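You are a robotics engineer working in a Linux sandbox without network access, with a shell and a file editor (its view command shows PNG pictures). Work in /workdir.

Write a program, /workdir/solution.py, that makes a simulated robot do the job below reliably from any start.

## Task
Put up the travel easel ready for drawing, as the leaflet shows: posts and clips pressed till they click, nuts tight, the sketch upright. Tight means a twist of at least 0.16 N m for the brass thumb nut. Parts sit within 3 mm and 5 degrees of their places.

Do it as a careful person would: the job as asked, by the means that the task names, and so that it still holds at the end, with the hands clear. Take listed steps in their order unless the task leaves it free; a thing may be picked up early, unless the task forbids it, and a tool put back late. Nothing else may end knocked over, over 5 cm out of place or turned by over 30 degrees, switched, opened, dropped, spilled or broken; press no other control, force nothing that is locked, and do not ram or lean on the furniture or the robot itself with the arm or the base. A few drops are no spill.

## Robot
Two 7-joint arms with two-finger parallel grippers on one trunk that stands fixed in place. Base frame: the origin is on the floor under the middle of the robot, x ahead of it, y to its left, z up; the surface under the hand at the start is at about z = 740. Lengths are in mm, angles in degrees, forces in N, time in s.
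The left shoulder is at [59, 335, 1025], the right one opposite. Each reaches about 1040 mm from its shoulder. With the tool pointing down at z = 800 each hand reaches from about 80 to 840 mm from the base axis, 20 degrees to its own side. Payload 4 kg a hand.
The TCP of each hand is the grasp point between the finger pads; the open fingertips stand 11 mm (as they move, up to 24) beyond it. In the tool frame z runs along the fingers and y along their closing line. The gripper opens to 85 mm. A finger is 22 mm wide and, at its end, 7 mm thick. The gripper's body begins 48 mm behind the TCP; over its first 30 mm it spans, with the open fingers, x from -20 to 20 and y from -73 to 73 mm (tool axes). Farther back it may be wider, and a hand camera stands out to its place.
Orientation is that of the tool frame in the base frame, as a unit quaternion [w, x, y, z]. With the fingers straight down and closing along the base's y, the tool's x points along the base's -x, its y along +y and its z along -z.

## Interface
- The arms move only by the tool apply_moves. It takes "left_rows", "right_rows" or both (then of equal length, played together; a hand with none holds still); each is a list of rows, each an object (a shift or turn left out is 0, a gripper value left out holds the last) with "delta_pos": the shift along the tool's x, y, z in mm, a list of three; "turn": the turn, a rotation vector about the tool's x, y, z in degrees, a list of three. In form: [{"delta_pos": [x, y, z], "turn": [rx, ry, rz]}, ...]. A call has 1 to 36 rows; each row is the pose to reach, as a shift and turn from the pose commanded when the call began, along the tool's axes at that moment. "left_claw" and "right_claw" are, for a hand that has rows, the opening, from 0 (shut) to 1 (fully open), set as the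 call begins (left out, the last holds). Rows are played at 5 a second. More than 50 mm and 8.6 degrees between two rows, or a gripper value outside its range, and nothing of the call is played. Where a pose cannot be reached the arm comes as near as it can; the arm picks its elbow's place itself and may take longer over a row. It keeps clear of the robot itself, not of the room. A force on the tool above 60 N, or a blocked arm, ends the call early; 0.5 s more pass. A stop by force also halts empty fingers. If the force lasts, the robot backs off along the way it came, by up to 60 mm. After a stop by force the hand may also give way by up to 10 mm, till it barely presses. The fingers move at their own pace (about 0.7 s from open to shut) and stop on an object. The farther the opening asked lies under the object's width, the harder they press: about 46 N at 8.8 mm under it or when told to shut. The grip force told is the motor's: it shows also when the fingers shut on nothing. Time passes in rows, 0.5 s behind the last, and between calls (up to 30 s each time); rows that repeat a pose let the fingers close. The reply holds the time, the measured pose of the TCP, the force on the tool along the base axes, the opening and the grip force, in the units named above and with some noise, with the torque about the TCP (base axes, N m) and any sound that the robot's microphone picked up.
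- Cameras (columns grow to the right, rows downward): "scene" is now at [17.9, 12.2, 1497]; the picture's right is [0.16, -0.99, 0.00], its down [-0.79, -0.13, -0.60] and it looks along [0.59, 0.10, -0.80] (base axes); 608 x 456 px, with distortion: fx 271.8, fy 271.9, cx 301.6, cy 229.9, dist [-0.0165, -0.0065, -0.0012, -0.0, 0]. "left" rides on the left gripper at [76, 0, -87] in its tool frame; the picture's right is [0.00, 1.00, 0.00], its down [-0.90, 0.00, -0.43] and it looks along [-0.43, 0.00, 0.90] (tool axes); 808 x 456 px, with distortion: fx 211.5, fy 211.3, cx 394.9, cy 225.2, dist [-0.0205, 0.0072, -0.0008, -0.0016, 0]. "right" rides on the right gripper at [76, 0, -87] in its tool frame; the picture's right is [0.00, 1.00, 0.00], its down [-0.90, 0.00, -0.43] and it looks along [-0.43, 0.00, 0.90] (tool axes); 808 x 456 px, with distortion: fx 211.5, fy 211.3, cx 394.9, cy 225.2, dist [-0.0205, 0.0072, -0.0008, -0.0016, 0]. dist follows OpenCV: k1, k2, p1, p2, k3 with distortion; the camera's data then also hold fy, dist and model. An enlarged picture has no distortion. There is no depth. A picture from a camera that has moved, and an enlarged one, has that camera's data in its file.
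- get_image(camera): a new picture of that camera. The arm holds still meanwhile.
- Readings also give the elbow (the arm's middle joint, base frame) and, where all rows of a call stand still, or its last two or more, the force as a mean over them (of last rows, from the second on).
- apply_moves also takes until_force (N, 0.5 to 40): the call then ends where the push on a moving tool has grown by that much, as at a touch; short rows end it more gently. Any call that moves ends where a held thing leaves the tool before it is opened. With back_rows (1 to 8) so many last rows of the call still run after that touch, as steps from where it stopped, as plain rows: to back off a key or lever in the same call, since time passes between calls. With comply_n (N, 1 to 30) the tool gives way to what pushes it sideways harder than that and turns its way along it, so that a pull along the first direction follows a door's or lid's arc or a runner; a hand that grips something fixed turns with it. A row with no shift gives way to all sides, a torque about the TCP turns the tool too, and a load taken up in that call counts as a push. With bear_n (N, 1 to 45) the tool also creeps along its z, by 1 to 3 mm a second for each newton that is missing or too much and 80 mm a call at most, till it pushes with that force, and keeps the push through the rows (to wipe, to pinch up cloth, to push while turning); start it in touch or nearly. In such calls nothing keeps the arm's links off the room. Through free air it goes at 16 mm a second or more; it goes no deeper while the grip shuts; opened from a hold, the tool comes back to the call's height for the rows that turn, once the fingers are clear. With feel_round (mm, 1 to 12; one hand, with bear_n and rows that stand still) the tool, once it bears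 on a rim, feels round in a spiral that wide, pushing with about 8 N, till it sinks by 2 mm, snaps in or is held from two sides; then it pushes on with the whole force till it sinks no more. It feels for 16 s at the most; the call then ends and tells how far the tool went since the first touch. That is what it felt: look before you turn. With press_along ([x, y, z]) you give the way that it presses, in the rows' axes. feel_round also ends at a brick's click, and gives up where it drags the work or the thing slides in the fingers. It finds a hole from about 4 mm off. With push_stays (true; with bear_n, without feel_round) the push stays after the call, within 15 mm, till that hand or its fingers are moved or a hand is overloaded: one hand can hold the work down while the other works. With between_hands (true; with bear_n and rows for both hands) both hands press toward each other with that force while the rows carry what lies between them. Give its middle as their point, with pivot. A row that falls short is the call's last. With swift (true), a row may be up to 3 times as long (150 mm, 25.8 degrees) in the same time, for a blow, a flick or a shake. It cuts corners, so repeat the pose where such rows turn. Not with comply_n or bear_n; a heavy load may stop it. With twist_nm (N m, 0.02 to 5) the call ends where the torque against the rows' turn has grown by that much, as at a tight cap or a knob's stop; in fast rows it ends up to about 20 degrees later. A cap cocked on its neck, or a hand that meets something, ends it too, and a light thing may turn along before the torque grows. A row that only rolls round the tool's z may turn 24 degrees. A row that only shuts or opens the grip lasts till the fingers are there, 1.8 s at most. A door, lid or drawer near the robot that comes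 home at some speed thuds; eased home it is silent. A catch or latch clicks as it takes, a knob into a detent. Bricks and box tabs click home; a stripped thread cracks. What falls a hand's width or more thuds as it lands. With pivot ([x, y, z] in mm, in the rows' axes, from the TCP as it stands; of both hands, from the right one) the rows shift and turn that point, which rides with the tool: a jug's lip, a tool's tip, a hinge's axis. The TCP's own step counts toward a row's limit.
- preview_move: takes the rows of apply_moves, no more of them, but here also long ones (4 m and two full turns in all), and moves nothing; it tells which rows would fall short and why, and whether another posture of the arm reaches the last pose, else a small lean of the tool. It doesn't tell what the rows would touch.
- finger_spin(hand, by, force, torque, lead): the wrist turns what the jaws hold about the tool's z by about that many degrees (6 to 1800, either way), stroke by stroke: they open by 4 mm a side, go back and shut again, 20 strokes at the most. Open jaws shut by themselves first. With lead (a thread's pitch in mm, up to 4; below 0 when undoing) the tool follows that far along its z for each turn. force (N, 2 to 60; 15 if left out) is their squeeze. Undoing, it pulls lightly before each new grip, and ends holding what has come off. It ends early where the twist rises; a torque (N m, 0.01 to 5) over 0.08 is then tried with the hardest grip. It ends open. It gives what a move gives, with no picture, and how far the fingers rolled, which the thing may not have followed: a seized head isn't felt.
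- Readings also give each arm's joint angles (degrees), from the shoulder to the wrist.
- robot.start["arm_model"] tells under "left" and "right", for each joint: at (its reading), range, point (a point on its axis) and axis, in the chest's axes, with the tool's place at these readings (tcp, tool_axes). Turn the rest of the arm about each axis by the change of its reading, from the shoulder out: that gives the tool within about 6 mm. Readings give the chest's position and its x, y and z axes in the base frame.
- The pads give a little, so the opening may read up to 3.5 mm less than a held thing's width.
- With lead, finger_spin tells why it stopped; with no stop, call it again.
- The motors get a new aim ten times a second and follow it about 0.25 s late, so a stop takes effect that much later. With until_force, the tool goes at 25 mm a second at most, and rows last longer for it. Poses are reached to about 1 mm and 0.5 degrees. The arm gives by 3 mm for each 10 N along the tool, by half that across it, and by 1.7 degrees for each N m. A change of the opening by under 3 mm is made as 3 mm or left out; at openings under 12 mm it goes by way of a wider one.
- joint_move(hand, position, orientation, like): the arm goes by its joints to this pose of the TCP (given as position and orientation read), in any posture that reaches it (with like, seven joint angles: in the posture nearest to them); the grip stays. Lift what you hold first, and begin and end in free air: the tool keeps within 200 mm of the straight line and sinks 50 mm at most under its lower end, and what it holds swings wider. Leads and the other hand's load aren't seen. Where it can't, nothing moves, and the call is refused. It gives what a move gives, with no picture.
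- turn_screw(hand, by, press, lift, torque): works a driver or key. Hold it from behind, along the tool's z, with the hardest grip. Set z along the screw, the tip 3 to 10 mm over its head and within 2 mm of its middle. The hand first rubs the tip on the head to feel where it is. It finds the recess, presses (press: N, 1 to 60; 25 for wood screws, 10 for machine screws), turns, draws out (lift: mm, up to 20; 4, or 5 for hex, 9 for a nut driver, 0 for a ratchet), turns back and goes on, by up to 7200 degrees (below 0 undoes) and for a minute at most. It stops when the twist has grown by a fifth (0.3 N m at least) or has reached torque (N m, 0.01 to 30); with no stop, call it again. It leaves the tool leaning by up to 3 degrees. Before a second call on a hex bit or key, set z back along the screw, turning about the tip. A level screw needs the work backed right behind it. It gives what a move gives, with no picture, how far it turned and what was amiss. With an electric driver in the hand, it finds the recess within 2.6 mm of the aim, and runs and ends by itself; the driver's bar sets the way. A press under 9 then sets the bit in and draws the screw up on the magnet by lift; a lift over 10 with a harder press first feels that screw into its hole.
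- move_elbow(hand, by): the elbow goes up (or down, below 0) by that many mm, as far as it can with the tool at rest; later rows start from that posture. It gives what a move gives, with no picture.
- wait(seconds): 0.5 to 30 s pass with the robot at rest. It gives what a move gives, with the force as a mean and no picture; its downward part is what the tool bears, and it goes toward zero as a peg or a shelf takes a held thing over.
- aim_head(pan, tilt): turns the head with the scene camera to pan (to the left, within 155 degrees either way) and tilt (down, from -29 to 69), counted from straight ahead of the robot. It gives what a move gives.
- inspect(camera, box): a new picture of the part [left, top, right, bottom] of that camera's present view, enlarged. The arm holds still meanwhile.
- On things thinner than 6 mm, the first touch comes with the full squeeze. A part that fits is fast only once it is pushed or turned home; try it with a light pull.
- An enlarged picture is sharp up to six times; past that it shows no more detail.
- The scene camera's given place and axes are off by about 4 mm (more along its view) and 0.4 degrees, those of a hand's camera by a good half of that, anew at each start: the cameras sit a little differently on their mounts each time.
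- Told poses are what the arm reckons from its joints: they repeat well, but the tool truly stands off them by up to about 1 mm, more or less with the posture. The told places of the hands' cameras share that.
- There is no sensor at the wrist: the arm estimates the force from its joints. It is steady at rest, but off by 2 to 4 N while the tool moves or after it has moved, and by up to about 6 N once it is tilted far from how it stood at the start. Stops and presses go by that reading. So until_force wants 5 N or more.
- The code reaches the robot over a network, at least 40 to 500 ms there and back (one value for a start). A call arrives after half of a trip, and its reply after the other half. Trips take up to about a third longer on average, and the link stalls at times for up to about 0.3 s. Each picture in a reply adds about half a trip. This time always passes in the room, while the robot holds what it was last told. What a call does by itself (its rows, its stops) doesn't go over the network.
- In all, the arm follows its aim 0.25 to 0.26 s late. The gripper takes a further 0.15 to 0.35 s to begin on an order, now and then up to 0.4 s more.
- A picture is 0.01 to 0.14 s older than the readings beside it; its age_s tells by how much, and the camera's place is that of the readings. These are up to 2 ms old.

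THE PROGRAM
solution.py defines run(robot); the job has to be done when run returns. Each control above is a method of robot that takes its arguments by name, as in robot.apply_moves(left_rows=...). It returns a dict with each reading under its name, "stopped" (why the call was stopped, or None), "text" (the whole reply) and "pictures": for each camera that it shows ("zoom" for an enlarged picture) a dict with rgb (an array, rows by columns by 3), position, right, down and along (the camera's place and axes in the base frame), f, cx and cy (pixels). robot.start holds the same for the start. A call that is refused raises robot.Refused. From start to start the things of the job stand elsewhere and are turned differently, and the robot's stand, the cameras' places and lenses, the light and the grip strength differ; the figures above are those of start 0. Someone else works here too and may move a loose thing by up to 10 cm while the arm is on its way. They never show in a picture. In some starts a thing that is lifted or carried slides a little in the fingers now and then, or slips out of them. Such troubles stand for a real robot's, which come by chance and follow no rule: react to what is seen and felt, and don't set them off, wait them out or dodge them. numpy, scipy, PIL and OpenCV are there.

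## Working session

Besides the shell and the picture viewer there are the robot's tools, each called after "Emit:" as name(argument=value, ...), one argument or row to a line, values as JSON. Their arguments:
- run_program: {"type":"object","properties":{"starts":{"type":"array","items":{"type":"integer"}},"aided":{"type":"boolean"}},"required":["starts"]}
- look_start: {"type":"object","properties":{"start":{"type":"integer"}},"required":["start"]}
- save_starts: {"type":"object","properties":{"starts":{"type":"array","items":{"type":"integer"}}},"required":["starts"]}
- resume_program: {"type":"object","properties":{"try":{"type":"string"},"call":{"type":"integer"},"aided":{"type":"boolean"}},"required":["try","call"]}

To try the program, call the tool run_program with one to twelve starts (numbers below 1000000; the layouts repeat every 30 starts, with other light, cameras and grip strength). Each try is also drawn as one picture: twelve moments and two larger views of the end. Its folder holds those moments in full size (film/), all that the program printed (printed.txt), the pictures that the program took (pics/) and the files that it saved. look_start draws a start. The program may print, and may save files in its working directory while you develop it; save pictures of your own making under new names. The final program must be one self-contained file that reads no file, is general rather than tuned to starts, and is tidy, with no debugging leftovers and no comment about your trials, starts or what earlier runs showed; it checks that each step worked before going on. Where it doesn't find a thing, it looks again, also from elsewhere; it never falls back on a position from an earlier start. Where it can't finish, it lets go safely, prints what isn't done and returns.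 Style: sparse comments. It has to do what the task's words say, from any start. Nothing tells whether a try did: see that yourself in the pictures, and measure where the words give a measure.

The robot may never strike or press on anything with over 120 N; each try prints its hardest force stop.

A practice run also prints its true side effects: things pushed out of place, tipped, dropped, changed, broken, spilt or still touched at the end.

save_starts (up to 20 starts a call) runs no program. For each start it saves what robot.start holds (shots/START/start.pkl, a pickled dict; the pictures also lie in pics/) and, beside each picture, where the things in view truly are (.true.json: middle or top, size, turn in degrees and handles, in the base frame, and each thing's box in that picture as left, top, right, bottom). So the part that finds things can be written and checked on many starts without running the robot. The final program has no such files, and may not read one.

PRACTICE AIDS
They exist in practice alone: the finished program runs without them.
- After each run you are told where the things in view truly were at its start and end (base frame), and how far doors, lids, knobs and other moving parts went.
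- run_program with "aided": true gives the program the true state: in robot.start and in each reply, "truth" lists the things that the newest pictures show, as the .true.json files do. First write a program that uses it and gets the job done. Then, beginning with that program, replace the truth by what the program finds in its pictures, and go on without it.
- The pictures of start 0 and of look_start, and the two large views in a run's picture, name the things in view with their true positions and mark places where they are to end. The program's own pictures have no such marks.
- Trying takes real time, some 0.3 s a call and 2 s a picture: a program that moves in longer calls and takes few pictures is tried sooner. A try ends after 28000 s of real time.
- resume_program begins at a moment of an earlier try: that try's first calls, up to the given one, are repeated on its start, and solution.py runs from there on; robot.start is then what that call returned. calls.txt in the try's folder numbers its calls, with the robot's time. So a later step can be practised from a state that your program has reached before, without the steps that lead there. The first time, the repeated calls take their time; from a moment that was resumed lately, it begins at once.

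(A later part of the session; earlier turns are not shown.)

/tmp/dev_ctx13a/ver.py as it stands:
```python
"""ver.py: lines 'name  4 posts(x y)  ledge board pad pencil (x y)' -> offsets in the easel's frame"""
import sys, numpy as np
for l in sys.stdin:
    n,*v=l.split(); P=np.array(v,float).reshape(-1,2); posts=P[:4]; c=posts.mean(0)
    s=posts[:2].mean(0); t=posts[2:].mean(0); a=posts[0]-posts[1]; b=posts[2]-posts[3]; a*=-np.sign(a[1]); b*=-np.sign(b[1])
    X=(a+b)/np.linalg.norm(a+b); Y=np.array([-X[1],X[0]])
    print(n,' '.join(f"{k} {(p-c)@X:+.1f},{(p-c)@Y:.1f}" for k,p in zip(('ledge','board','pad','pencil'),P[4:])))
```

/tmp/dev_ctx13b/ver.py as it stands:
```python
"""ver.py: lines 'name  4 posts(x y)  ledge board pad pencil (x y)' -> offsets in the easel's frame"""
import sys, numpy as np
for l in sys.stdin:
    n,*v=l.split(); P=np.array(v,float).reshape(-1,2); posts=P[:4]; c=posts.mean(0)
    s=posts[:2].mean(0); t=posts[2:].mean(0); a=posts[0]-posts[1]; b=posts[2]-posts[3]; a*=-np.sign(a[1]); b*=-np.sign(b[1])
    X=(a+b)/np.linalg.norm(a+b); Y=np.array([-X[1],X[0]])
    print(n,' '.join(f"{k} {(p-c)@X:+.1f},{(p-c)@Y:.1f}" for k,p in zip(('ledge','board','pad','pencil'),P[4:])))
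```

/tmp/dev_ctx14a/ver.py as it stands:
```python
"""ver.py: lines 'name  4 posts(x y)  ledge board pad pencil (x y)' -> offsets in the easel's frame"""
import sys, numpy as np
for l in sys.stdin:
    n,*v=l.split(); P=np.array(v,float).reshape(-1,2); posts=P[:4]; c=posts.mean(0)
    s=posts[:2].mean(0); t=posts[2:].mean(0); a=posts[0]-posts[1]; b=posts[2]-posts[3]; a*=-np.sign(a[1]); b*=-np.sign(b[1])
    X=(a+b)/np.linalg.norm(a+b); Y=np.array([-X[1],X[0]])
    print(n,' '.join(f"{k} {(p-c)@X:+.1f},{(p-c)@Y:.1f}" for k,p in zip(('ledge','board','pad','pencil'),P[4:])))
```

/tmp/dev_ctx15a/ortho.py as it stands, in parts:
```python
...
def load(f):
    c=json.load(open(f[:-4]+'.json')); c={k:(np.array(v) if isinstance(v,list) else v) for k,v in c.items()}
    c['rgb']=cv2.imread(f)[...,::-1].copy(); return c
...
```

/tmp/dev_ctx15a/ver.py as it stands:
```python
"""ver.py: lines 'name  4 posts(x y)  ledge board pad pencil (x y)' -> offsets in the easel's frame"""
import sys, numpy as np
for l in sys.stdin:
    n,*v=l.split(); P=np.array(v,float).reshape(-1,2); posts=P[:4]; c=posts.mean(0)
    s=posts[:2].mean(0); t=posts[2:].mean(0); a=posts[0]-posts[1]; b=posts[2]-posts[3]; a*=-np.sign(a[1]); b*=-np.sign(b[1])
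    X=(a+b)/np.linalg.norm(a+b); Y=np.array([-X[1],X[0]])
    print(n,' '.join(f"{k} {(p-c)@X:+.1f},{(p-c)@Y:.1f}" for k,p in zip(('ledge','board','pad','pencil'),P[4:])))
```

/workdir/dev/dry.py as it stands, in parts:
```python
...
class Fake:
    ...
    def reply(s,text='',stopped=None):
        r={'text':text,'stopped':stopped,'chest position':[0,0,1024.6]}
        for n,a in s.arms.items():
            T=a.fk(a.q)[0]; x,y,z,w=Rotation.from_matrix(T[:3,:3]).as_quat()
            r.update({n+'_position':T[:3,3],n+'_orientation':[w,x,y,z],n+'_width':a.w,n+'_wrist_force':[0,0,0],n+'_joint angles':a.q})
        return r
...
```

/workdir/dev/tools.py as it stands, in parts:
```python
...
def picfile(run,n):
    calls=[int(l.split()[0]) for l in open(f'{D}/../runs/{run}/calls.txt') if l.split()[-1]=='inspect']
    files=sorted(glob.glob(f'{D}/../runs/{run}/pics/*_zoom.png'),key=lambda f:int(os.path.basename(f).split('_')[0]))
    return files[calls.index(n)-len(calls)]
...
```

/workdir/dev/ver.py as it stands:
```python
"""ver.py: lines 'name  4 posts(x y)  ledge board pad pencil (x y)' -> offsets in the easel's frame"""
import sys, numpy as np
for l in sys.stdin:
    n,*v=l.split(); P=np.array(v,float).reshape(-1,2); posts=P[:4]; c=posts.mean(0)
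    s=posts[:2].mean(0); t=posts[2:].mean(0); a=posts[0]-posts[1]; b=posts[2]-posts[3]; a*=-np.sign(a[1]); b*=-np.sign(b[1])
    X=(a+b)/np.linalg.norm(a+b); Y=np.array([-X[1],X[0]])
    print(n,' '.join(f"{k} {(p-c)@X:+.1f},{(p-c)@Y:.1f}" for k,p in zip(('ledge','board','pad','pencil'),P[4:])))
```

View /tmp/a.png

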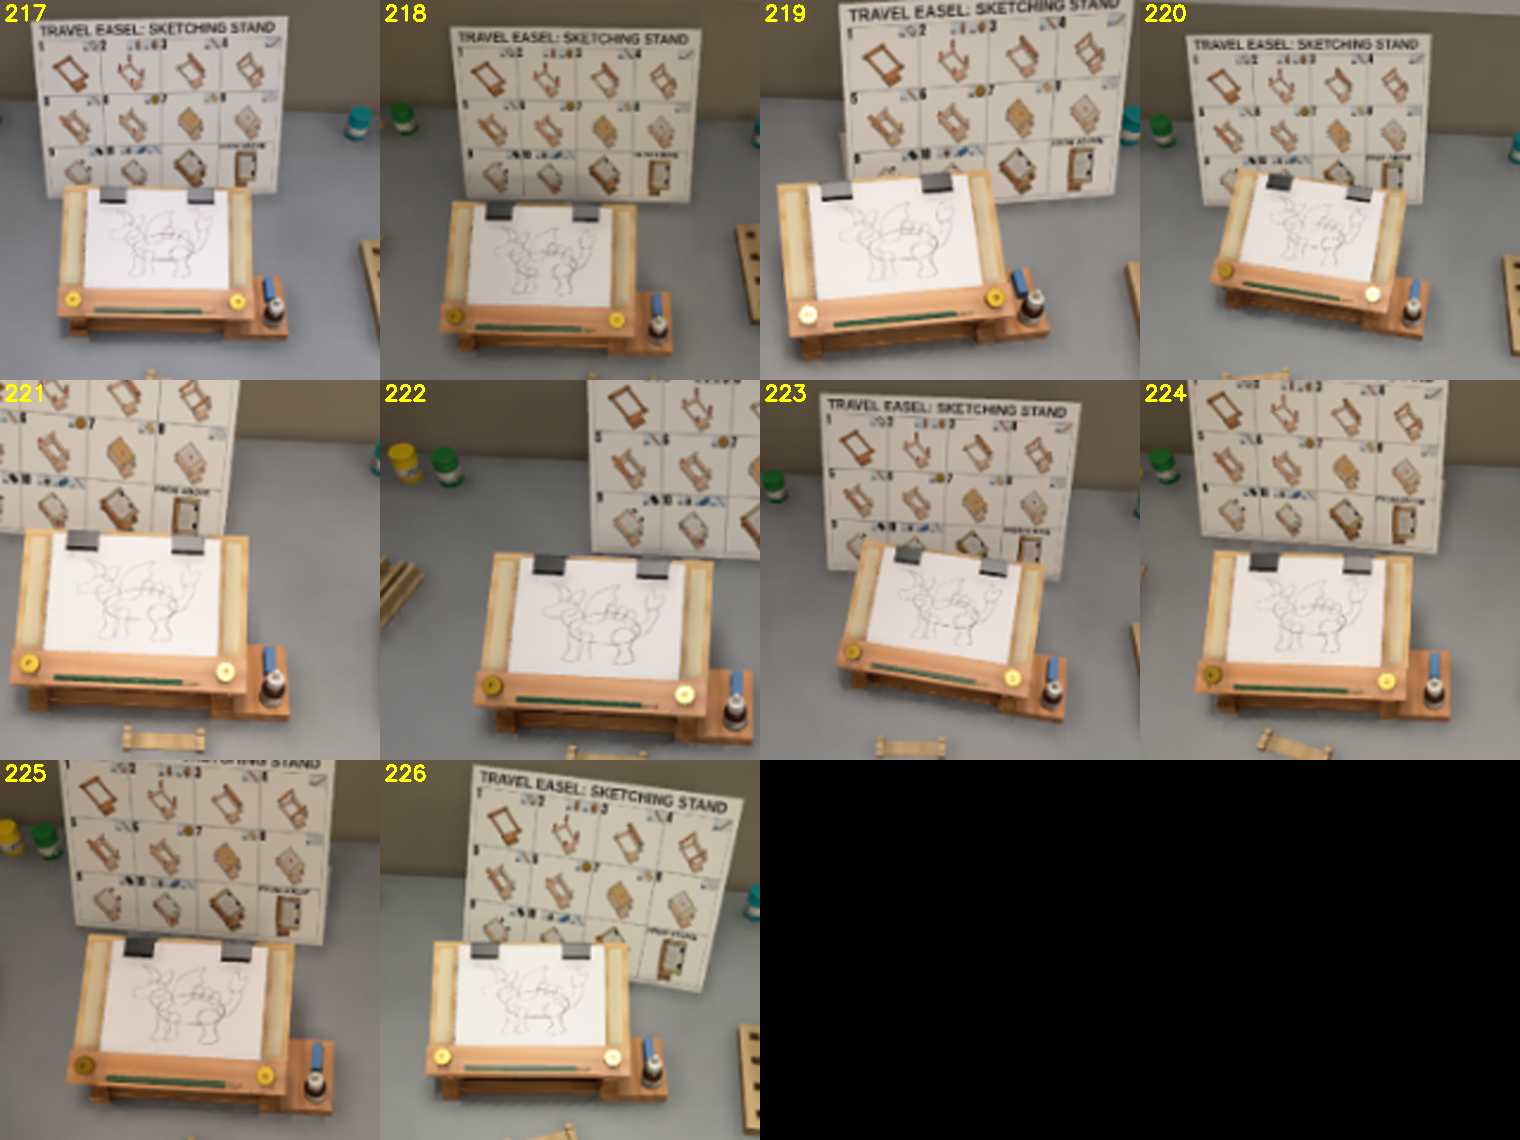

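Emit:
run_program(
  starts=[227,228,229,230,231,232,233,234,235,236],
)

```text
start 227: the program ran to its end; ended at 1390 s after 495 calls; force stops 0; side effects: none; picture: runs/039_start227/film.png
truly, at the start (base frame, mm): travel easel base middle [572.0, 112.0, 751.0], turned -95.0 degrees; easel cross rail middle [547.0, 327.0, 746.0], turned -2.0 degrees; sloping easel arm middle [591.0, -98.0, 762.0], turned -86.0 degrees; sloping easel arm middle [404.0, -373.0, 762.0], turned 24.0 degrees; easel ledge middle [582.0, 416.0, 752.0], turned 8.0 degrees; notched plywood board middle [654.0, 554.0, 824.0], turned 5.0 degrees; spiral drawing pad middle [658.0, 500.0, 820.0], turned 5.0 degrees; green drafting pencil middle [430.0, 203.0, 756.0], turned -99.0 degrees; blue gum eraser middle [431.0, -43.0, 753.0], turned 162.0 degrees; sealed sepia bottle middle [707.0, -336.0, 776.0], turned -29.0 degrees; short easel post middle [655.0, -156.0, 750.0], turned 36.0 degrees; short easel post middle [721.0, 60.0, 750.0], turned 12.0 degrees; tall easel post middle [555.0, -229.0, 804.0], turned 4.0 degrees; tall easel post middle [603.0, -225.0, 804.0], turned -86.0 degrees; brass thumb nut middle [418.0, -222.0, 746.0], turned 62.0 degrees; brass thumb nut middle [490.0, -415.0, 746.0], turned 59.0 degrees
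truly, at the end (base frame, mm): travel easel base middle [570.0, 116.0, 751.0], turned -94.0 degrees; easel cross rail middle [640.0, 146.0, 798.0], turned -94.0 degrees; sloping easel arm middle [574.0, 268.0, 845.0], turned -94.0 degrees; sloping easel arm middle [557.0, 38.0, 845.0], turned -94.0 degrees; easel ledge middle [498.0, 158.0, 820.0], turned -94.0 degrees; notched plywood board middle [593.0, 151.0, 850.0], turned -94.0 degrees; spiral drawing pad middle [584.0, 153.0, 859.0], turned -94.0 degrees; green drafting pencil middle [483.0, 159.0, 824.0], turned -94.0 degrees; blue gum eraser middle [544.0, -24.0, 763.0], turned -4.0 degrees; sealed sepia bottle middle [493.0, -19.0, 784.0], turned 7.0 degrees; short easel post middle [513.0, 272.0, 774.0], turned -94.0 degrees; short easel post middle [496.0, 43.0, 774.0], turned -94.0 degrees; tall easel post middle [649.0, 262.0, 806.0], turned -94.0 degrees; tall easel post middle [631.0, 32.0, 806.0], turned -94.0 degrees; brass thumb nut middle [486.0, 43.0, 832.0], turned 139.0 degrees; brass thumb nut middle [503.0, 273.0, 832.0], turned 166.0 degrees
the left clip: the clip did not come between the fingers
The easel is ready.

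start 228: the program ran to its end; ended at 1260 s after 444 calls; force stops 0; side effects: none; picture: runs/039_start228/film.png
truly, at the start (base frame, mm): travel easel base middle [570.0, -41.0, 751.0], turned -90.0 degrees; easel cross rail middle [543.0, 170.0, 746.0], turned -6.0 degrees; sloping easel arm middle [540.0, -254.0, 762.0], turned -97.0 degrees; sloping easel arm middle [578.0, -302.0, 762.0], turned -90.0 degrees; easel ledge middle [566.0, 249.0, 752.0], turned 0.0 degrees; notched plywood board middle [647.0, 372.0, 824.0], turned -7.0 degrees; spiral drawing pad middle [639.0, 319.0, 820.0], turned -7.0 degrees; green drafting pencil middle [405.0, -29.0, 756.0], turned -92.0 degrees; blue gum eraser middle [389.0, -311.0, 753.0], turned 91.0 degrees; sealed sepia bottle middle [612.0, -513.0, 776.0], turned -59.0 degrees; short easel post middle [376.0, -248.0, 750.0], turned -158.0 degrees; short easel post middle [661.0, -435.0, 750.0], turned 35.0 degrees; tall easel post middle [558.0, -351.0, 804.0], turned 0.0 degrees; tall easel post middle [606.0, -351.0, 804.0], turned -90.0 degrees; brass thumb nut middle [410.0, -181.0, 746.0], turned -101.0 degrees; brass thumb nut middle [578.0, -442.0, 746.0], turned -45.0 degrees
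truly, at the end (base frame, mm): travel easel base middle [566.0, -41.0, 751.0], turned -89.0 degrees; easel cross rail middle [634.0, -5.0, 798.0], turned 91.0 degrees; sloping easel arm middle [558.0, 110.0, 845.0], turned -89.0 degrees; sloping easel arm middle [560.0, -120.0, 845.0], turned -89.0 degrees; easel ledge middle [491.0, -6.0, 820.0], turned -89.0 degrees; notched plywood board middle [587.0, -6.0, 850.0], turned -89.0 degrees; spiral drawing pad middle [578.0, -6.0, 859.0], turned -89.0 degrees; green drafting pencil middle [476.0, -7.0, 824.0], turned -89.0 degrees; blue gum eraser middle [553.0, -183.0, 763.0], turned 1.0 degrees; sealed sepia bottle middle [502.0, -183.0, 784.0], turned -90.0 degrees; short easel post middle [497.0, 109.0, 774.0], turned -89.0 degrees; short easel post middle [499.0, -121.0, 774.0], turned -89.0 degrees; tall easel post middle [635.0, -120.0, 806.0], turned -89.0 degrees; tall easel post middle [633.0, 110.0, 806.0], turned -89.0 degrees; brass thumb nut middle [489.0, -121.0, 832.0], turned -127.0 degrees; brass thumb nut middle [486.0, 109.0, 832.0], turned -151.0 degrees
The easel is ready.

start 229: the program ran to its end; ended at 1261 s after 454 calls; force stops 0; side effects: none; picture: runs/039_start229/film.png
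truly, at the start (base frame, mm): travel easel base middle [478.0, -28.0, 751.0], turned -90.0 degrees; easel cross rail middle [488.0, 171.0, 746.0], turned 0.0 degrees; sloping easel arm middle [395.0, -230.0, 762.0], turned -85.0 degrees; sloping easel arm middle [502.0, -338.0, 762.0], turned -100.0 degrees; easel ledge middle [491.0, 252.0, 752.0], turned 3.0 degrees; notched plywood board middle [451.0, 374.0, 824.0], turned 0.0 degrees; spiral drawing pad middle [450.0, 320.0, 820.0], turned 0.0 degrees; green drafting pencil middle [310.0, 34.0, 756.0], turned -70.0 degrees; blue gum eraser middle [343.0, -407.0, 753.0], turned -66.0 degrees; sealed sepia bottle middle [625.0, -85.0, 776.0], turned 58.0 degrees; short easel post middle [731.0, -311.0, 750.0], turned -43.0 degrees; short easel post middle [718.0, -382.0, 750.0], turned 18.0 degrees; tall easel post middle [465.0, -412.0, 804.0], turned -1.0 degrees; tall easel post middle [513.0, -412.0, 804.0], turned -91.0 degrees; brass thumb nut middle [291.0, -379.0, 746.0], turned 2.0 degrees; brass thumb nut middle [289.0, -170.0, 746.0], turned -93.0 degrees
truly, at the end (base frame, mm): travel easel base middle [473.0, -27.0, 751.0], turned -89.0 degrees; easel cross rail middle [541.0, 10.0, 798.0], turned 91.0 degrees; sloping easel arm middle [467.0, -106.0, 845.0], turned -89.0 degrees; sloping easel arm middle [464.0, 124.0, 845.0], turned -89.0 degrees; easel ledge middle [398.0, 8.0, 820.0], turned -89.0 degrees; notched plywood board middle [494.0, 8.0, 850.0], turned -89.0 degrees; spiral drawing pad middle [485.0, 9.0, 859.0], turned -89.0 degrees; green drafting pencil middle [383.0, 7.0, 824.0], turned -89.0 degrees; blue gum eraser middle [460.0, -169.0, 763.0], turned -179.0 degrees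; sealed sepia bottle middle [409.0, -169.0, 784.0], turned -156.0 degrees; short easel post middle [406.0, -107.0, 774.0], turned -89.0 degrees; tall easel post middle [539.0, 125.0, 806.0], turned -89.0 degrees; tall easel post middle [542.0, -105.0, 806.0], turned -89.0 degrees; brass thumb nut middle [396.0, -107.0, 832.0], turned 11.0 degrees; brass thumb nut middle [393.0, 123.0, 832.0], turned -106.0 degrees; black board clip middle [545.0, -56.0, 883.0], turned 91.0 degrees
the right nut: the nut slipped out
The easel is ready.

start 230: the program ran to its end; ended at 1199 s after 454 calls; force stops 0; side effects: none; picture: runs/039_start230/film.png
truly, at the start (base frame, mm): travel easel base middle [605.0, 72.0, 751.0], turned -77.0 degrees; easel cross rail middle [364.0, 197.0, 746.0], turned -95.0 degrees; sloping easel arm middle [583.0, -139.0, 762.0], turned -90.0 degrees; sloping easel arm middle [431.0, -366.0, 762.0], turned 15.0 degrees; easel ledge middle [637.0, 337.0, 752.0], turned 9.0 degrees; notched plywood board middle [584.0, 513.0, 824.0], turned 5.0 degrees; spiral drawing pad middle [588.0, 459.0, 820.0], turned 5.0 degrees; green drafting pencil middle [445.0, 119.0, 756.0], turned -84.0 degrees; blue gum eraser middle [506.0, -377.0, 753.0], turned 86.0 degrees; sealed sepia bottle middle [780.0, -335.0, 776.0], turned -164.0 degrees; short easel post middle [709.0, -182.0, 750.0], turned 22.0 degrees; short easel post middle [712.0, -447.0, 750.0], turned -132.0 degrees; tall easel post middle [556.0, -265.0, 804.0], turned 0.0 degrees; tall easel post middle [604.0, -265.0, 804.0], turned -90.0 degrees; brass thumb nut middle [368.0, 21.0, 746.0], turned 123.0 degrees; brass thumb nut middle [601.0, -181.0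, 746.0], turned -147.0 degrees
truly, at the end (base frame, mm): travel easel base middle [596.0, 71.0, 751.0], turned -75.0 degrees; easel cross rail middle [653.0, 124.0, 798.0], turned 105.0 degrees; sloping easel arm middle [611.0, -7.0, 845.0], turned -75.0 degrees; sloping easel arm middle [550.0, 215.0, 845.0], turned -75.0 degrees; easel ledge middle [515.0, 86.0, 820.0], turned -75.0 degrees; notched plywood board middle [607.0, 112.0, 850.0], turned -75.0 degrees; spiral drawing pad middle [599.0, 109.0, 859.0], turned -75.0 degrees; green drafting pencil middle [501.0, 82.0, 824.0], turned -75.0 degrees; blue gum eraser middle [620.0, -69.0, 763.0], turned 15.0 degrees; sealed sepia bottle middle [570.0, -82.0, 784.0], turned 128.0 degrees; short easel post middle [491.0, 199.0, 774.0], turned -75.0 degrees; short easel post middle [552.0, -23.0, 774.0], turned -75.0 degrees; tall easel post middle [622.0, 235.0, 806.0], turned -75.0 degrees; tall easel post middle [683.0, 13.0, 806.0], turned -75.0 degrees; brass thumb nut middle [542.0, -26.0, 832.0], turned 87.0 degrees; brass thumb nut middle [481.0, 196.0, 832.0], turned 156.0 degrees
the right clip: it is not in its place
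The easel is ready.

start 231: the program ran to its end; ended at 1262 s after 629 calls; force stops 0; side effects: ez nut0 on the floor; picture: runs/039_start231/film.png
truly, at the start (base frame, mm): travel easel base middle [512.0, -2.0, 751.0], turned -91.0 degrees; easel cross rail middle [588.0, 210.0, 746.0], turned -4.0 degrees; sloping easel arm middle [540.0, -198.0, 762.0], turned -90.0 degrees; sloping easel arm middle [543.0, -252.0, 762.0], turned -89.0 degrees; easel ledge middle [508.0, 306.0, 752.0], turned 6.0 degrees; notched plywood board middle [610.0, 464.0, 824.0], turned -9.0 degrees; spiral drawing pad middle [601.0, 411.0, 820.0], turned -9.0 degrees; green drafting pencil middle [382.0, 10.0, 756.0], turned -89.0 degrees; blue gum eraser middle [369.0, -371.0, 753.0], turned 73.0 degrees; sealed sepia bottle middle [737.0, -296.0, 776.0], turned -124.0 degrees; short easel post middle [673.0, -33.0, 750.0], turned 71.0 degrees; short easel post middle [341.0, -296.0, 750.0], turned 57.0 degrees; tall easel post middle [504.0, -305.0, 804.0], turned 2.0 degrees; tall easel post middle [552.0, -303.0, 804.0], turned -88.0 degrees; brass thumb nut middle [346.0, -188.0, 746.0], turned 138.0 degrees; brass thumb nut middle [322.0, 38.0, 746.0], turned -9.0 degrees
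truly, at the end (base frame, mm): travel easel base middle [512.0, -2.0, 751.0], turned -91.0 degrees; easel cross rail middle [581.0, 33.0, 798.0], turned 89.0 degrees; sloping easel arm middle [509.0, 149.0, 845.0], turned -91.0 degrees; sloping easel arm middle [504.0, -81.0, 845.0], turned -91.0 degrees; easel ledge middle [438.0, 35.0, 820.0], turned -91.0 degrees; notched plywood board middle [610.0, 464.0, 824.0], turned -9.0 degrees; spiral drawing pad middle [601.0, 411.0, 820.0], turned -9.0 degrees; green drafting pencil middle [382.0, 10.0, 756.0], turned -89.0 degrees; blue gum eraser middle [369.0, -371.0, 753.0], turned 73.0 degrees; sealed sepia bottle middle [737.0, -296.0, 776.0], turned -124.0 degrees; short easel post middle [447.0, 150.0, 774.0], turned -91.0 degrees; short easel post middle [443.0, -80.0, 774.0], turned -91.0 degrees; tall easel post middle [583.0, 147.0, 806.0], turned -91.0 degrees; tall easel post middle [579.0, -83.0, 806.0], turned -91.0 degrees; brass thumb nut middle [847.0, -672.0, 6.0], turned 176.0 degrees; brass thumb nut middle [437.0, 150.0, 832.0], turned -163.0 degrees
the left short post: the short post did not come between the fingers
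the left short post: the short post slipped out
the right nut: the nut slipped out
the right nut: the nut slipped out
the right nut: the nut is not to be seen
the right nut: the nut is not to be seen
the right nut: the nut is not to be seen
the right nut: the nut is not to be seen
the right nut: the nut is not to be seen
the right nut: the nut is not to be seen
Not done: the right nut, the board, the pad, the left clip, the right clip, the eraser, the bottle, the pencil.

start 232: the program ran to its end; ended at 1276 s after 476 calls; force stops 0; side effects: none; picture: runs/039_start232/film.png
truly, at the start (base frame, mm): travel easel base middle [422.0, 62.0, 751.0], turned -94.0 degrees; easel cross rail middle [386.0, 279.0, 746.0], turned -2.0 degrees; sloping easel arm middle [357.0, -149.0, 762.0], turned -89.0 degrees; sloping easel arm middle [419.0, -203.0, 762.0], turned -91.0 degrees; easel ledge middle [371.0, 348.0, 752.0], turned -1.0 degrees; notched plywood board middle [481.0, 484.0, 824.0], turned 11.0 degrees; spiral drawing pad middle [490.0, 431.0, 820.0], turned 11.0 degrees; green drafting pencil middle [256.0, 57.0, 756.0], turned -98.0 degrees; blue gum eraser middle [226.0, -195.0, 753.0], turned 102.0 degrees; sealed sepia bottle middle [597.0, -214.0, 776.0], turned -172.0 degrees; short easel post middle [501.0, -325.0, 750.0], turned 27.0 degrees; short easel post middle [350.0, -348.0, 750.0], turned -9.0 degrees; tall easel post middle [439.0, -257.0, 804.0], turned -4.0 degrees; tall easel post middle [487.0, -260.0, 804.0], turned -94.0 degrees; brass thumb nut middle [320.0, -250.0, 746.0], turned -82.0 degrees; brass thumb nut middle [589.0, -116.0, 746.0], turned 104.0 degrees
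truly, at the end (base frame, mm): travel easel base middle [418.0, 63.0, 751.0], turned -93.0 degrees; easel cross rail middle [488.0, 95.0, 798.0], turned -93.0 degrees; sloping easel arm middle [418.0, 214.0, 845.0], turned -93.0 degrees; sloping easel arm middle [407.0, -16.0, 845.0], turned -93.0 degrees; easel ledge middle [345.0, 103.0, 820.0], turned -93.0 degrees; notched plywood board middle [440.0, 97.0, 850.0], turned -93.0 degrees; spiral drawing pad middle [432.0, 99.0, 859.0], turned -93.0 degrees; green drafting pencil middle [330.0, 103.0, 824.0], turned -93.0 degrees; blue gum eraser middle [395.0, -78.0, 763.0], turned -3.0 degrees; sealed sepia bottle middle [345.0, -74.0, 784.0], turned -123.0 degrees; short easel post middle [357.0, 217.0, 774.0], turned -93.0 degrees; short easel post middle [346.0, -13.0, 774.0], turned -93.0 degrees; tall easel post middle [493.0, 210.0, 806.0], turned -93.0 degrees; tall easel post middle [482.0, -20.0, 806.0], turned -93.0 degrees; brass thumb nut middle [336.0, -12.0, 832.0], turned -7.0 degrees; brass thumb nut middle [347.0, 217.0, 832.0], turned 116.0 degrees
the left clip: the clip slipped out
The easel is ready.

start 233: the program ran to its end; ended at 1395 s after 479 calls; force stops 0; side effects: none; picture: runs/039_start233/film.png
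truly, at the start (base frame, mm): travel easel base middle [462.0, 106.0, 751.0], turned -88.0 degrees; easel cross rail middle [471.0, 327.0, 746.0], turned 0.0 degrees; sloping easel arm middle [338.0, -260.0, 762.0], turned -178.0 degrees; sloping easel arm middle [450.0, -130.0, 762.0], turned 84.0 degrees; easel ledge middle [524.0, 397.0, 752.0], turned -1.0 degrees; notched plywood board middle [569.0, 522.0, 824.0], turned -9.0 degrees; spiral drawing pad middle [560.0, 469.0, 820.0], turned -9.0 degrees; green drafting pencil middle [325.0, 123.0, 756.0], turned -92.0 degrees; blue gum eraser middle [286.0, -98.0, 753.0], turned 71.0 degrees; sealed sepia bottle middle [702.0, -186.0, 776.0], turned 3.0 degrees; short easel post middle [686.0, -269.0, 750.0], turned -116.0 degrees; short easel post middle [585.0, 185.0, 750.0], turned -91.0 degrees; tall easel post middle [446.0, -233.0, 804.0], turned -23.0 degrees; tall easel post middle [490.0, -252.0, 804.0], turned -113.0 degrees; brass thumb nut middle [591.0, 0.0, 746.0], turned 40.0 degrees; brass thumb nut middle [286.0, 237.0, 746.0], turned 161.0 degrees
truly, at the end (base frame, mm): travel easel base middle [455.0, 108.0, 751.0], turned -87.0 degrees; easel cross rail middle [522.0, 147.0, 798.0], turned -87.0 degrees; sloping easel arm middle [452.0, 29.0, 845.0], turned -87.0 degrees; sloping easel arm middle [441.0, 259.0, 845.0], turned -87.0 degrees; easel ledge middle [379.0, 141.0, 820.0], turned -87.0 degrees; notched plywood board middle [475.0, 145.0, 850.0], turned -87.0 degrees; spiral drawing pad middle [466.0, 145.0, 859.0], turned -87.0 degrees; green drafting pencil middle [364.0, 140.0, 824.0], turned -87.0 degrees; blue gum eraser middle [447.0, -34.0, 763.0], turned 3.0 degrees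; sealed sepia bottle middle [397.0, -36.0, 784.0], turned -64.0 degrees; short easel post middle [391.0, 26.0, 774.0], turned -87.0 degrees; short easel post middle [380.0, 256.0, 774.0], turned -87.0 degrees; tall easel post middle [516.0, 262.0, 806.0], turned -88.0 degrees; tall easel post middle [527.0, 33.0, 806.0], turned -87.0 degrees; brass thumb nut middle [370.0, 255.0, 832.0], turned -16.0 degrees; brass thumb nut middle [381.0, 25.0, 832.0], turned 64.0 degrees
The easel is ready.

start 234: the program ran to its end; ended at 1210 s after 469 calls; force stops 0; side effects: none; picture: runs/039_start234/film.png
truly, at the start (base frame, mm): travel easel base middle [420.0, 9.0, 751.0], turned -90.0 degrees; easel cross rail middle [450.0, 226.0, 746.0], turned 6.0 degrees; sloping easel arm middle [401.0, -194.0, 762.0], turned -87.0 degrees; sloping easel arm middle [447.0, -248.0, 762.0], turned -90.0 degrees; easel ledge middle [428.0, 294.0, 752.0], turned 0.0 degrees; notched plywood board middle [515.0, 430.0, 824.0], turned -20.0 degrees; spiral drawing pad middle [496.0, 379.0, 820.0], turned -20.0 degrees; green drafting pencil middle [266.0, 41.0, 756.0], turned -104.0 degrees; blue gum eraser middle [505.0, -467.0, 753.0], turned 95.0 degrees; sealed sepia bottle middle [418.0, -470.0, 776.0], turned 7.0 degrees; short easel post middle [253.0, -85.0, 750.0], turned -18.0 degrees; short easel post middle [577.0, -87.0, 750.0], turned -97.0 degrees; tall easel post middle [431.0, -344.0, 804.0], turned 12.0 degrees; tall easel post middle [478.0, -334.0, 804.0], turned -78.0 degrees; brass thumb nut middle [576.0, 48.0, 746.0], turned -171.0 degrees; brass thumb nut middle [563.0, -172.0, 746.0], turned -63.0 degrees
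truly, at the end (base frame, mm): travel easel base middle [415.0, 10.0, 751.0], turned -89.0 degrees; easel cross rail middle [482.0, 48.0, 798.0], turned -89.0 degrees; sloping easel arm middle [410.0, -69.0, 845.0], turned -89.0 degrees; sloping easel arm middle [404.0, 161.0, 845.0], turned -89.0 degrees; easel ledge middle [339.0, 44.0, 820.0], turned -89.0 degrees; notched plywood board middle [435.0, 47.0, 850.0], turned -89.0 degrees; spiral drawing pad middle [426.0, 48.0, 859.0], turned -89.0 degrees; green drafting pencil middle [324.0, 44.0, 824.0], turned -89.0 degrees; blue gum eraser middle [403.0, -131.0, 763.0], turned -179.0 degrees; sealed sepia bottle middle [352.0, -132.0, 784.0], turned 82.0 degrees; short easel post middle [349.0, -70.0, 774.0], turned -89.0 degrees; short easel post middle [343.0, 160.0, 774.0], turned -89.0 degrees; tall easel post middle [485.0, -67.0, 806.0], turned -89.0 degrees; tall easel post middle [479.0, 163.0, 806.0], turned -88.0 degrees; brass thumb nut middle [338.0, -70.0, 832.0], turned 27.0 degrees; brass thumb nut middle [333.0, 159.0, 832.0], turned 144.0 degrees
The easel is ready.

start 235: the program ran to its end; ended at 1443 s after 524 calls; force stops 0; side effects: none; picture: runs/039_start235/film.png
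truly, at the start (base frame, mm): travel easel base middle [415.0, 103.0, 751.0], turned -88.0 degrees; easel cross rail middle [401.0, 342.0, 746.0], turned 5.0 degrees; sloping easel arm middle [241.0, -169.0, 762.0], turned -16.0 degrees; sloping easel arm middle [399.0, -146.0, 762.0], turned -91.0 degrees; easel ledge middle [376.0, 424.0, 752.0], turned 1.0 degrees; notched plywood board middle [405.0, 559.0, 824.0], turned -4.0 degrees; spiral drawing pad middle [400.0, 505.0, 820.0], turned -4.0 degrees; green drafting pencil middle [270.0, 149.0, 756.0], turned -92.0 degrees; blue gum eraser middle [664.0, -60.0, 753.0], turned -99.0 degrees; sealed sepia bottle middle [484.0, -304.0, 776.0], turned 89.0 degrees; short easel post middle [522.0, -92.0, 750.0], turned 24.0 degrees; short easel post middle [579.0, -192.0, 750.0], turned -112.0 degrees; tall easel post middle [384.0, -224.0, 804.0], turned 6.0 degrees; tall easel post middle [432.0, -218.0, 804.0], turned -84.0 degrees; brass thumb nut middle [220.0, 87.0, 746.0], turned 111.0 degrees; brass thumb nut middle [551.0, 48.0, 746.0], turned -162.0 degrees
truly, at the end (base frame, mm): travel easel base middle [409.0, 99.0, 751.0], turned -87.0 degrees; easel cross rail middle [476.0, 139.0, 798.0], turned -87.0 degrees; sloping easel arm middle [407.0, 20.0, 845.0], turned -87.0 degrees; sloping easel arm middle [394.0, 249.0, 845.0], turned -87.0 degrees; easel ledge middle [333.0, 130.0, 820.0], turned -87.0 degrees; notched plywood board middle [428.0, 135.0, 850.0], turned -87.0 degrees; spiral drawing pad middle [419.0, 137.0, 859.0], turned -87.0 degrees; green drafting pencil middle [318.0, 130.0, 824.0], turned -87.0 degrees; blue gum eraser middle [403.0, -43.0, 763.0], turned -177.0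 degrees; sealed sepia bottle middle [351.0, -45.0, 784.0], turned 96.0 degrees; short easel post middle [333.0, 246.0, 774.0], turned -87.0 degrees; short easel post middle [346.0, 16.0, 774.0], turned -86.0 degrees; tall easel post middle [469.0, 253.0, 806.0], turned -87.0 degrees; tall easel post middle [482.0, 24.0, 806.0], turned -87.0 degrees; brass thumb nut middle [336.0, 16.0, 832.0], turned 95.0 degrees; brass thumb nut middle [323.0, 245.0, 832.0], turned -49.0 degrees
the board: the board slipped out
the left clip: the clip slipped out
The easel is ready.

start 236: the program ran to its end; ended at 1296 s after 494 calls; force stops 0; side effects: none; picture: runs/039_start236/film.png
truly, at the start (base frame, mm): travel easel base middle [412.0, -5.0, 751.0], turned -90.0 degrees; easel cross rail middle [538.0, 104.0, 746.0], turned 90.0 degrees; sloping easel arm middle [417.0, -198.0, 762.0], turned -90.0 degrees; sloping easel arm middle [361.0, -240.0, 762.0], turned -92.0 degrees; easel ledge middle [362.0, 263.0, 752.0], turned 0.0 degrees; notched plywood board middle [521.0, 438.0, 824.0], turned 17.0 degrees; spiral drawing pad middle [536.0, 386.0, 820.0], turned 17.0 degrees; green drafting pencil middle [269.0, 58.0, 756.0], turned -109.0 degrees; blue gum eraser middle [278.0, -114.0, 753.0], turned 21.0 degrees; sealed sepia bottle middle [529.0, -457.0, 776.0], turned 61.0 degrees; short easel post middle [555.0, -197.0, 750.0], turned -20.0 degrees; short easel post middle [248.0, -394.0, 750.0], turned -93.0 degrees; tall easel post middle [405.0, -296.0, 804.0], turned 0.0 degrees; tall easel post middle [453.0, -296.0, 804.0], turned -90.0 degrees; brass thumb nut middle [275.0, -180.0, 746.0], turned 129.0 degrees; brass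 thumb nut middle [223.0, -264.0, 746.0], turned -10.0 degrees
truly, at the end (base frame, mm): travel easel base middle [407.0, -3.0, 751.0], turned -88.0 degrees; easel cross rail middle [474.0, 35.0, 798.0], turned 92.0 degrees; sloping easel arm middle [395.0, 148.0, 845.0], turned -88.0 degrees; sloping easel arm middle [403.0, -82.0, 845.0], turned -88.0 degrees; easel ledge middle [331.0, 30.0, 820.0], turned -88.0 degrees; notched plywood board middle [427.0, 33.0, 850.0], turned -88.0 degrees; spiral drawing pad middle [418.0, 34.0, 859.0], turned -88.0 degrees; green drafting pencil middle [316.0, 29.0, 824.0], turned -88.0 degrees; blue gum eraser middle [397.0, -145.0, 763.0], turned -178.0 degrees; sealed sepia bottle middle [346.0, -145.0, 784.0], turned 157.0 degrees; short easel post middle [342.0, -84.0, 774.0], turned -88.0 degrees; tall easel post middle [478.0, -79.0, 806.0], turned -88.0 degrees; tall easel post middle [470.0, 151.0, 806.0], turned -88.0 degrees; brass thumb nut middle [324.0, 146.0, 832.0], turned -166.0 degrees; brass thumb nut middle [332.0, -85.0, 832.0], turned -36.0 degrees; black board clip middle [480.0, -30.0, 883.0], turned -88.0 degrees
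The easel is ready.
```

```bash
cd /workdir/dev; python ver.py <<'EOF'
227 513 272 496 43 649 262 631 32 498 158 593 151 584 153 483 159
228 497 109 499 -121 635 -120 633 110 491 -6 587 -6 578 -6 476 -7
229 406 -107 403 123 539 125 542 -105 398 8 494 8 485 9 383 7
230 491 199 552 -23 622 235 683 13 515 86 607 112 599 109 501 82
232 357 217 346 -13 493 210 482 -20 345 103 440 97 432 99 330 103
233 391 26 380 256 516 262 527 33 379 141 475 145 466 145 364 140
234 349 -70 343 160 485 -67 479 163 339 44 435 47 426 48 324 44
235 333 246 346 16 469 253 482 24 333 130 428 135 419 137 318 130
236 342 -84 334 146 478 -79 470 151 331 30 427 33 418 34 316 29
EOF
echo "(229, 236: one short post is not in the truth list; its place is inferred from the other three)"; cd ../runs/039_start231; ls film; grep -n "finger_spin" calls.txt; sed -n 285,375p calls.txt | tr '\n' ';'; ls pics | wc -l
```

```text
227 ledge -0.1,-74.5 board -0.3,20.8 pad -1.6,11.7 pencil +0.1,-89.5
228 ledge -0.2,-75.0 board +0.7,21.0 pad +0.6,12.0 pencil +0.7,-90.0
229 ledge +0.0,-74.5 board +1.3,21.5 pad +0.2,12.5 pencil +0.8,-89.5
230 ledge +0.2,-74.7 board -0.5,20.9 pad +0.3,12.4 pencil +0.4,-89.3
232 ledge -0.9,-74.6 board +0.5,20.5 pad -1.1,12.5 pencil -0.2,-89.6
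233 ledge -0.3,-74.6 board +0.3,21.5 pad -0.2,12.5 pencil -0.0,-89.6
234 ledge +0.5,-75.0 board +0.0,21.0 pad -1.2,12.0 pencil +0.2,-90.0
235 ledge +0.5,-74.6 board +0.9,20.5 pad -1.6,11.6 pencil -0.3,-89.6
236 ledge +0.9,-75.1 board +1.2,21.0 pad -0.1,12.0 pencil +1.4,-90.1
(229, 236: one short post is not in the truth list; its place is inferred from the other three)
00_0s.png
01_64s.png
02_91s.png
03_134s.png
04_193s.png
05_245s.png
06_342s.png
07_433s.png
08_719s.png
09_987s.png
10_1101s.png
11_1262s.png
279:279 592.5 s finger_spin
280:280 664.5 s finger_spin
281:281 719.3 s finger_spin
285 723.7 s preview_move;286 728.5 s apply_moves;287 729.5 s apply_moves;288 731.8 s apply_moves;289 734.0 s joint_move;290 734.1 s preview_move;291 739.0 s apply_moves;292 741.0 s apply_moves;293 741.1 s inspect;294 742.9 s apply_moves;295 746.1 s apply_moves;296 747.5 s apply_moves;297 749.2 s apply_moves;298 749.5 s preview_move;299 751.0 s apply_moves;300 751.2 s preview_move;301 756.0 s apply_moves;302 757.8 s apply_moves;303 759.0 s aim_head;304 759.1 s inspect;305 759.3 s inspect;306 759.5 s inspect;307 759.7 s inspect;308 759.9 s inspect;309 760.1 s inspect;310 761.3 s preview_move;311 766.1 s apply_moves;312 768.9 s apply_moves;313 769.1 s inspect;314 769.3 s inspect;315 772.8 s preview_move;316 774.7 s apply_moves;317 774.8 s inspect;318 777.4 s apply_moves;319 780.6 s apply_moves;320 781.8 s apply_moves;321 783.3 s apply_moves;322 783.5 s preview_move;323 788.4 s apply_moves;324 791.1 s apply_moves;325 792.2 s aim_head;326 792.3 s inspect;327 792.5 s inspect;328 792.7 s inspect;329 792.9 s inspect;330 793.1 s inspect;331 793.3 s inspect;332 794.5 s preview_move;333 799.3 s apply_moves;334 802.1 s apply_moves;335 802.3 s inspect;336 802.6 s preview_move;337 807.5 s apply_moves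;338 808.5 s apply_moves;339 811.3 s apply_moves;340 811.5 s preview_move;341 814.7 s apply_moves;342 814.8 s inspect;343 815.1 s preview_move;344 817.8 s apply_moves;345 817.9 s inspect;346 818.2 s preview_move;347 821.9 s apply_moves;348 822.0 s preview_move;349 826.1 s apply_moves;350 826.2 s inspect;351 826.6 s preview_move;352 829.0 s apply_moves;353 829.1 s inspect;354 829.6 s preview_move;355 834.4 s apply_moves;356 835.4 s apply_moves;357 836.9 s apply_moves;358 837.0 s inspect;359 837.4 s preview_move;360 840.8 s apply_moves;361 840.9 s inspect;362 841.3 s preview_move;363 846.1 s apply_moves;364 848.0 s apply_moves;365 848.1 s preview_move;366 852.9 s apply_moves;367 854.0 s apply_moves;368 855.8 s apply_moves;369 855.9 s inspect;370 856.2 s preview_move;371 859.7 s apply_moves;372 859.8 s inspect;373 860.1 s preview_move;374 865.0 s apply_moves;375 868.4 s apply_moves;332
```

View /workdir/runs/039_start231/film.png

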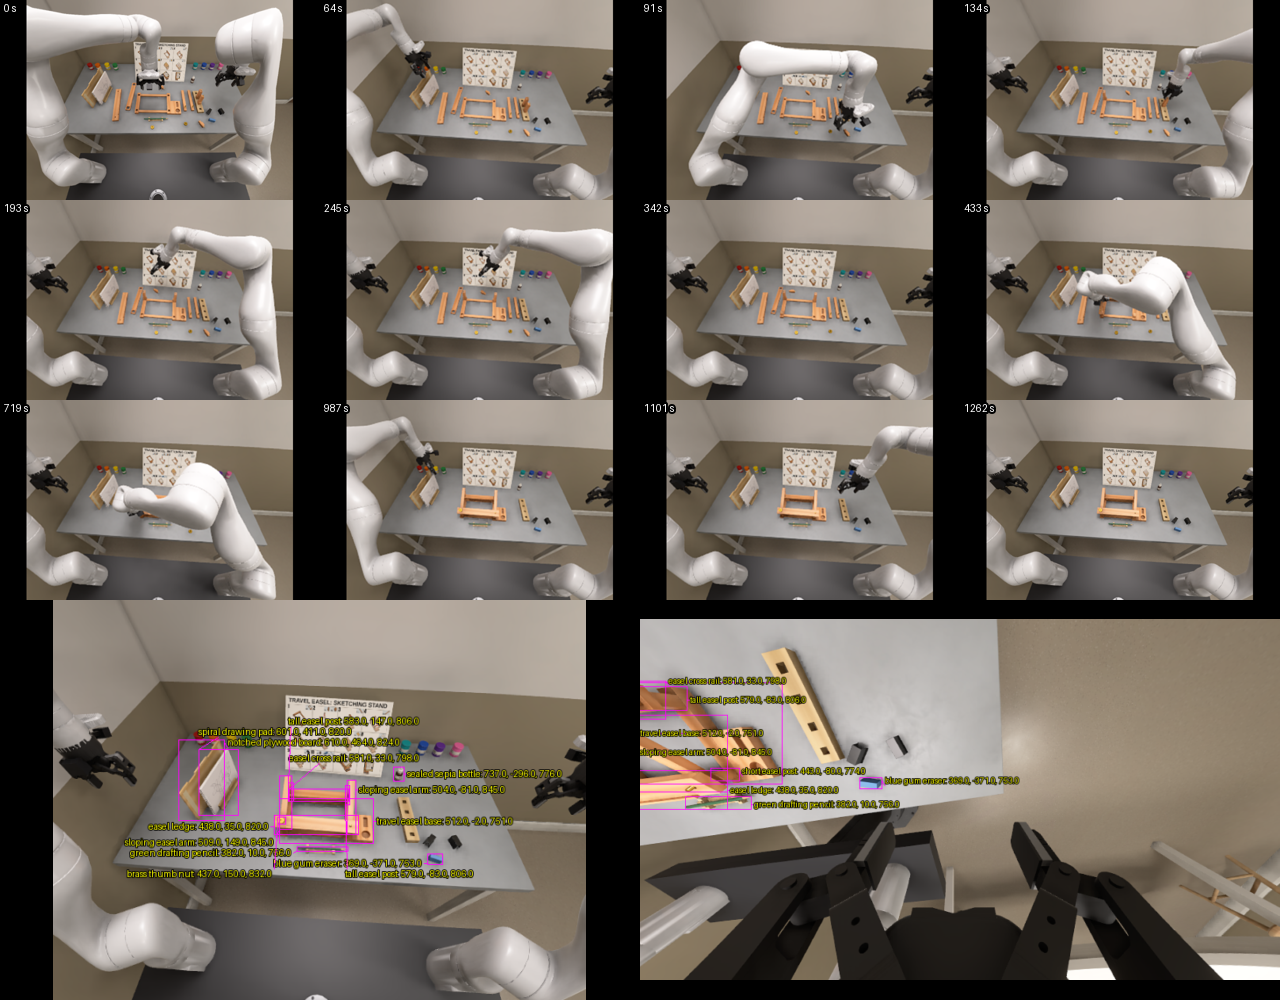

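```bash
cd /workdir/runs/039_start231; python - <<'EOF'
import glob, json, cv2, numpy as np
calls=[l.split() for l in open('calls.txt')]
ins=[int(c[0]) for c in calls if c[-1]=='inspect']
z=sorted(glob.glob('pics/*_zoom.png'),key=lambda f:int(f.split('/')[1].split('_')[0]))
print(len(ins),len(z))
m=dict(zip(ins,z)); ims=[]
for n in (293,313,314,317,335,342):
    im=cv2.imread(m[n]); j=json.load(open(m[n][:-3]+'json')); print(n,m[n],im.shape,np.round(j['position']),np.round(j['along'],2))
    im=cv2.resize(im,(750,424)); cv2.putText(im,str(n),(4,20),0,0.7,(0,255,255),2); ims.append(im)
cv2.imwrite('/tmp/a.png',np.vstack([np.hstack(ims[k:k+2]) for k in (0,2,4)]))
EOF
```

```text
163 163
293 pics/335_zoom.png (455, 808, 3) [ 415. -218.  923.] [-0.39  0.18 -0.9 ]
313 pics/356_zoom.png (455, 808, 3) [ 384. -361. 1062.] [-0.09  0.16 -0.98]
314 pics/357_zoom.png (455, 808, 3) [ 384. -361. 1062.] [-0.09  0.16 -0.98]
317 pics/360_zoom.png (455, 808, 3) [ 347. -277.  943.] [-0.15  0.1  -0.98]
335 pics/379_zoom.png (455, 808, 3) [ 381. -359. 1055.] [-0.1   0.16 -0.98]
342 pics/386_zoom.png (455, 808, 3) [ 661. -528. 1055.] [ 0.    0.19 -0.98]
```

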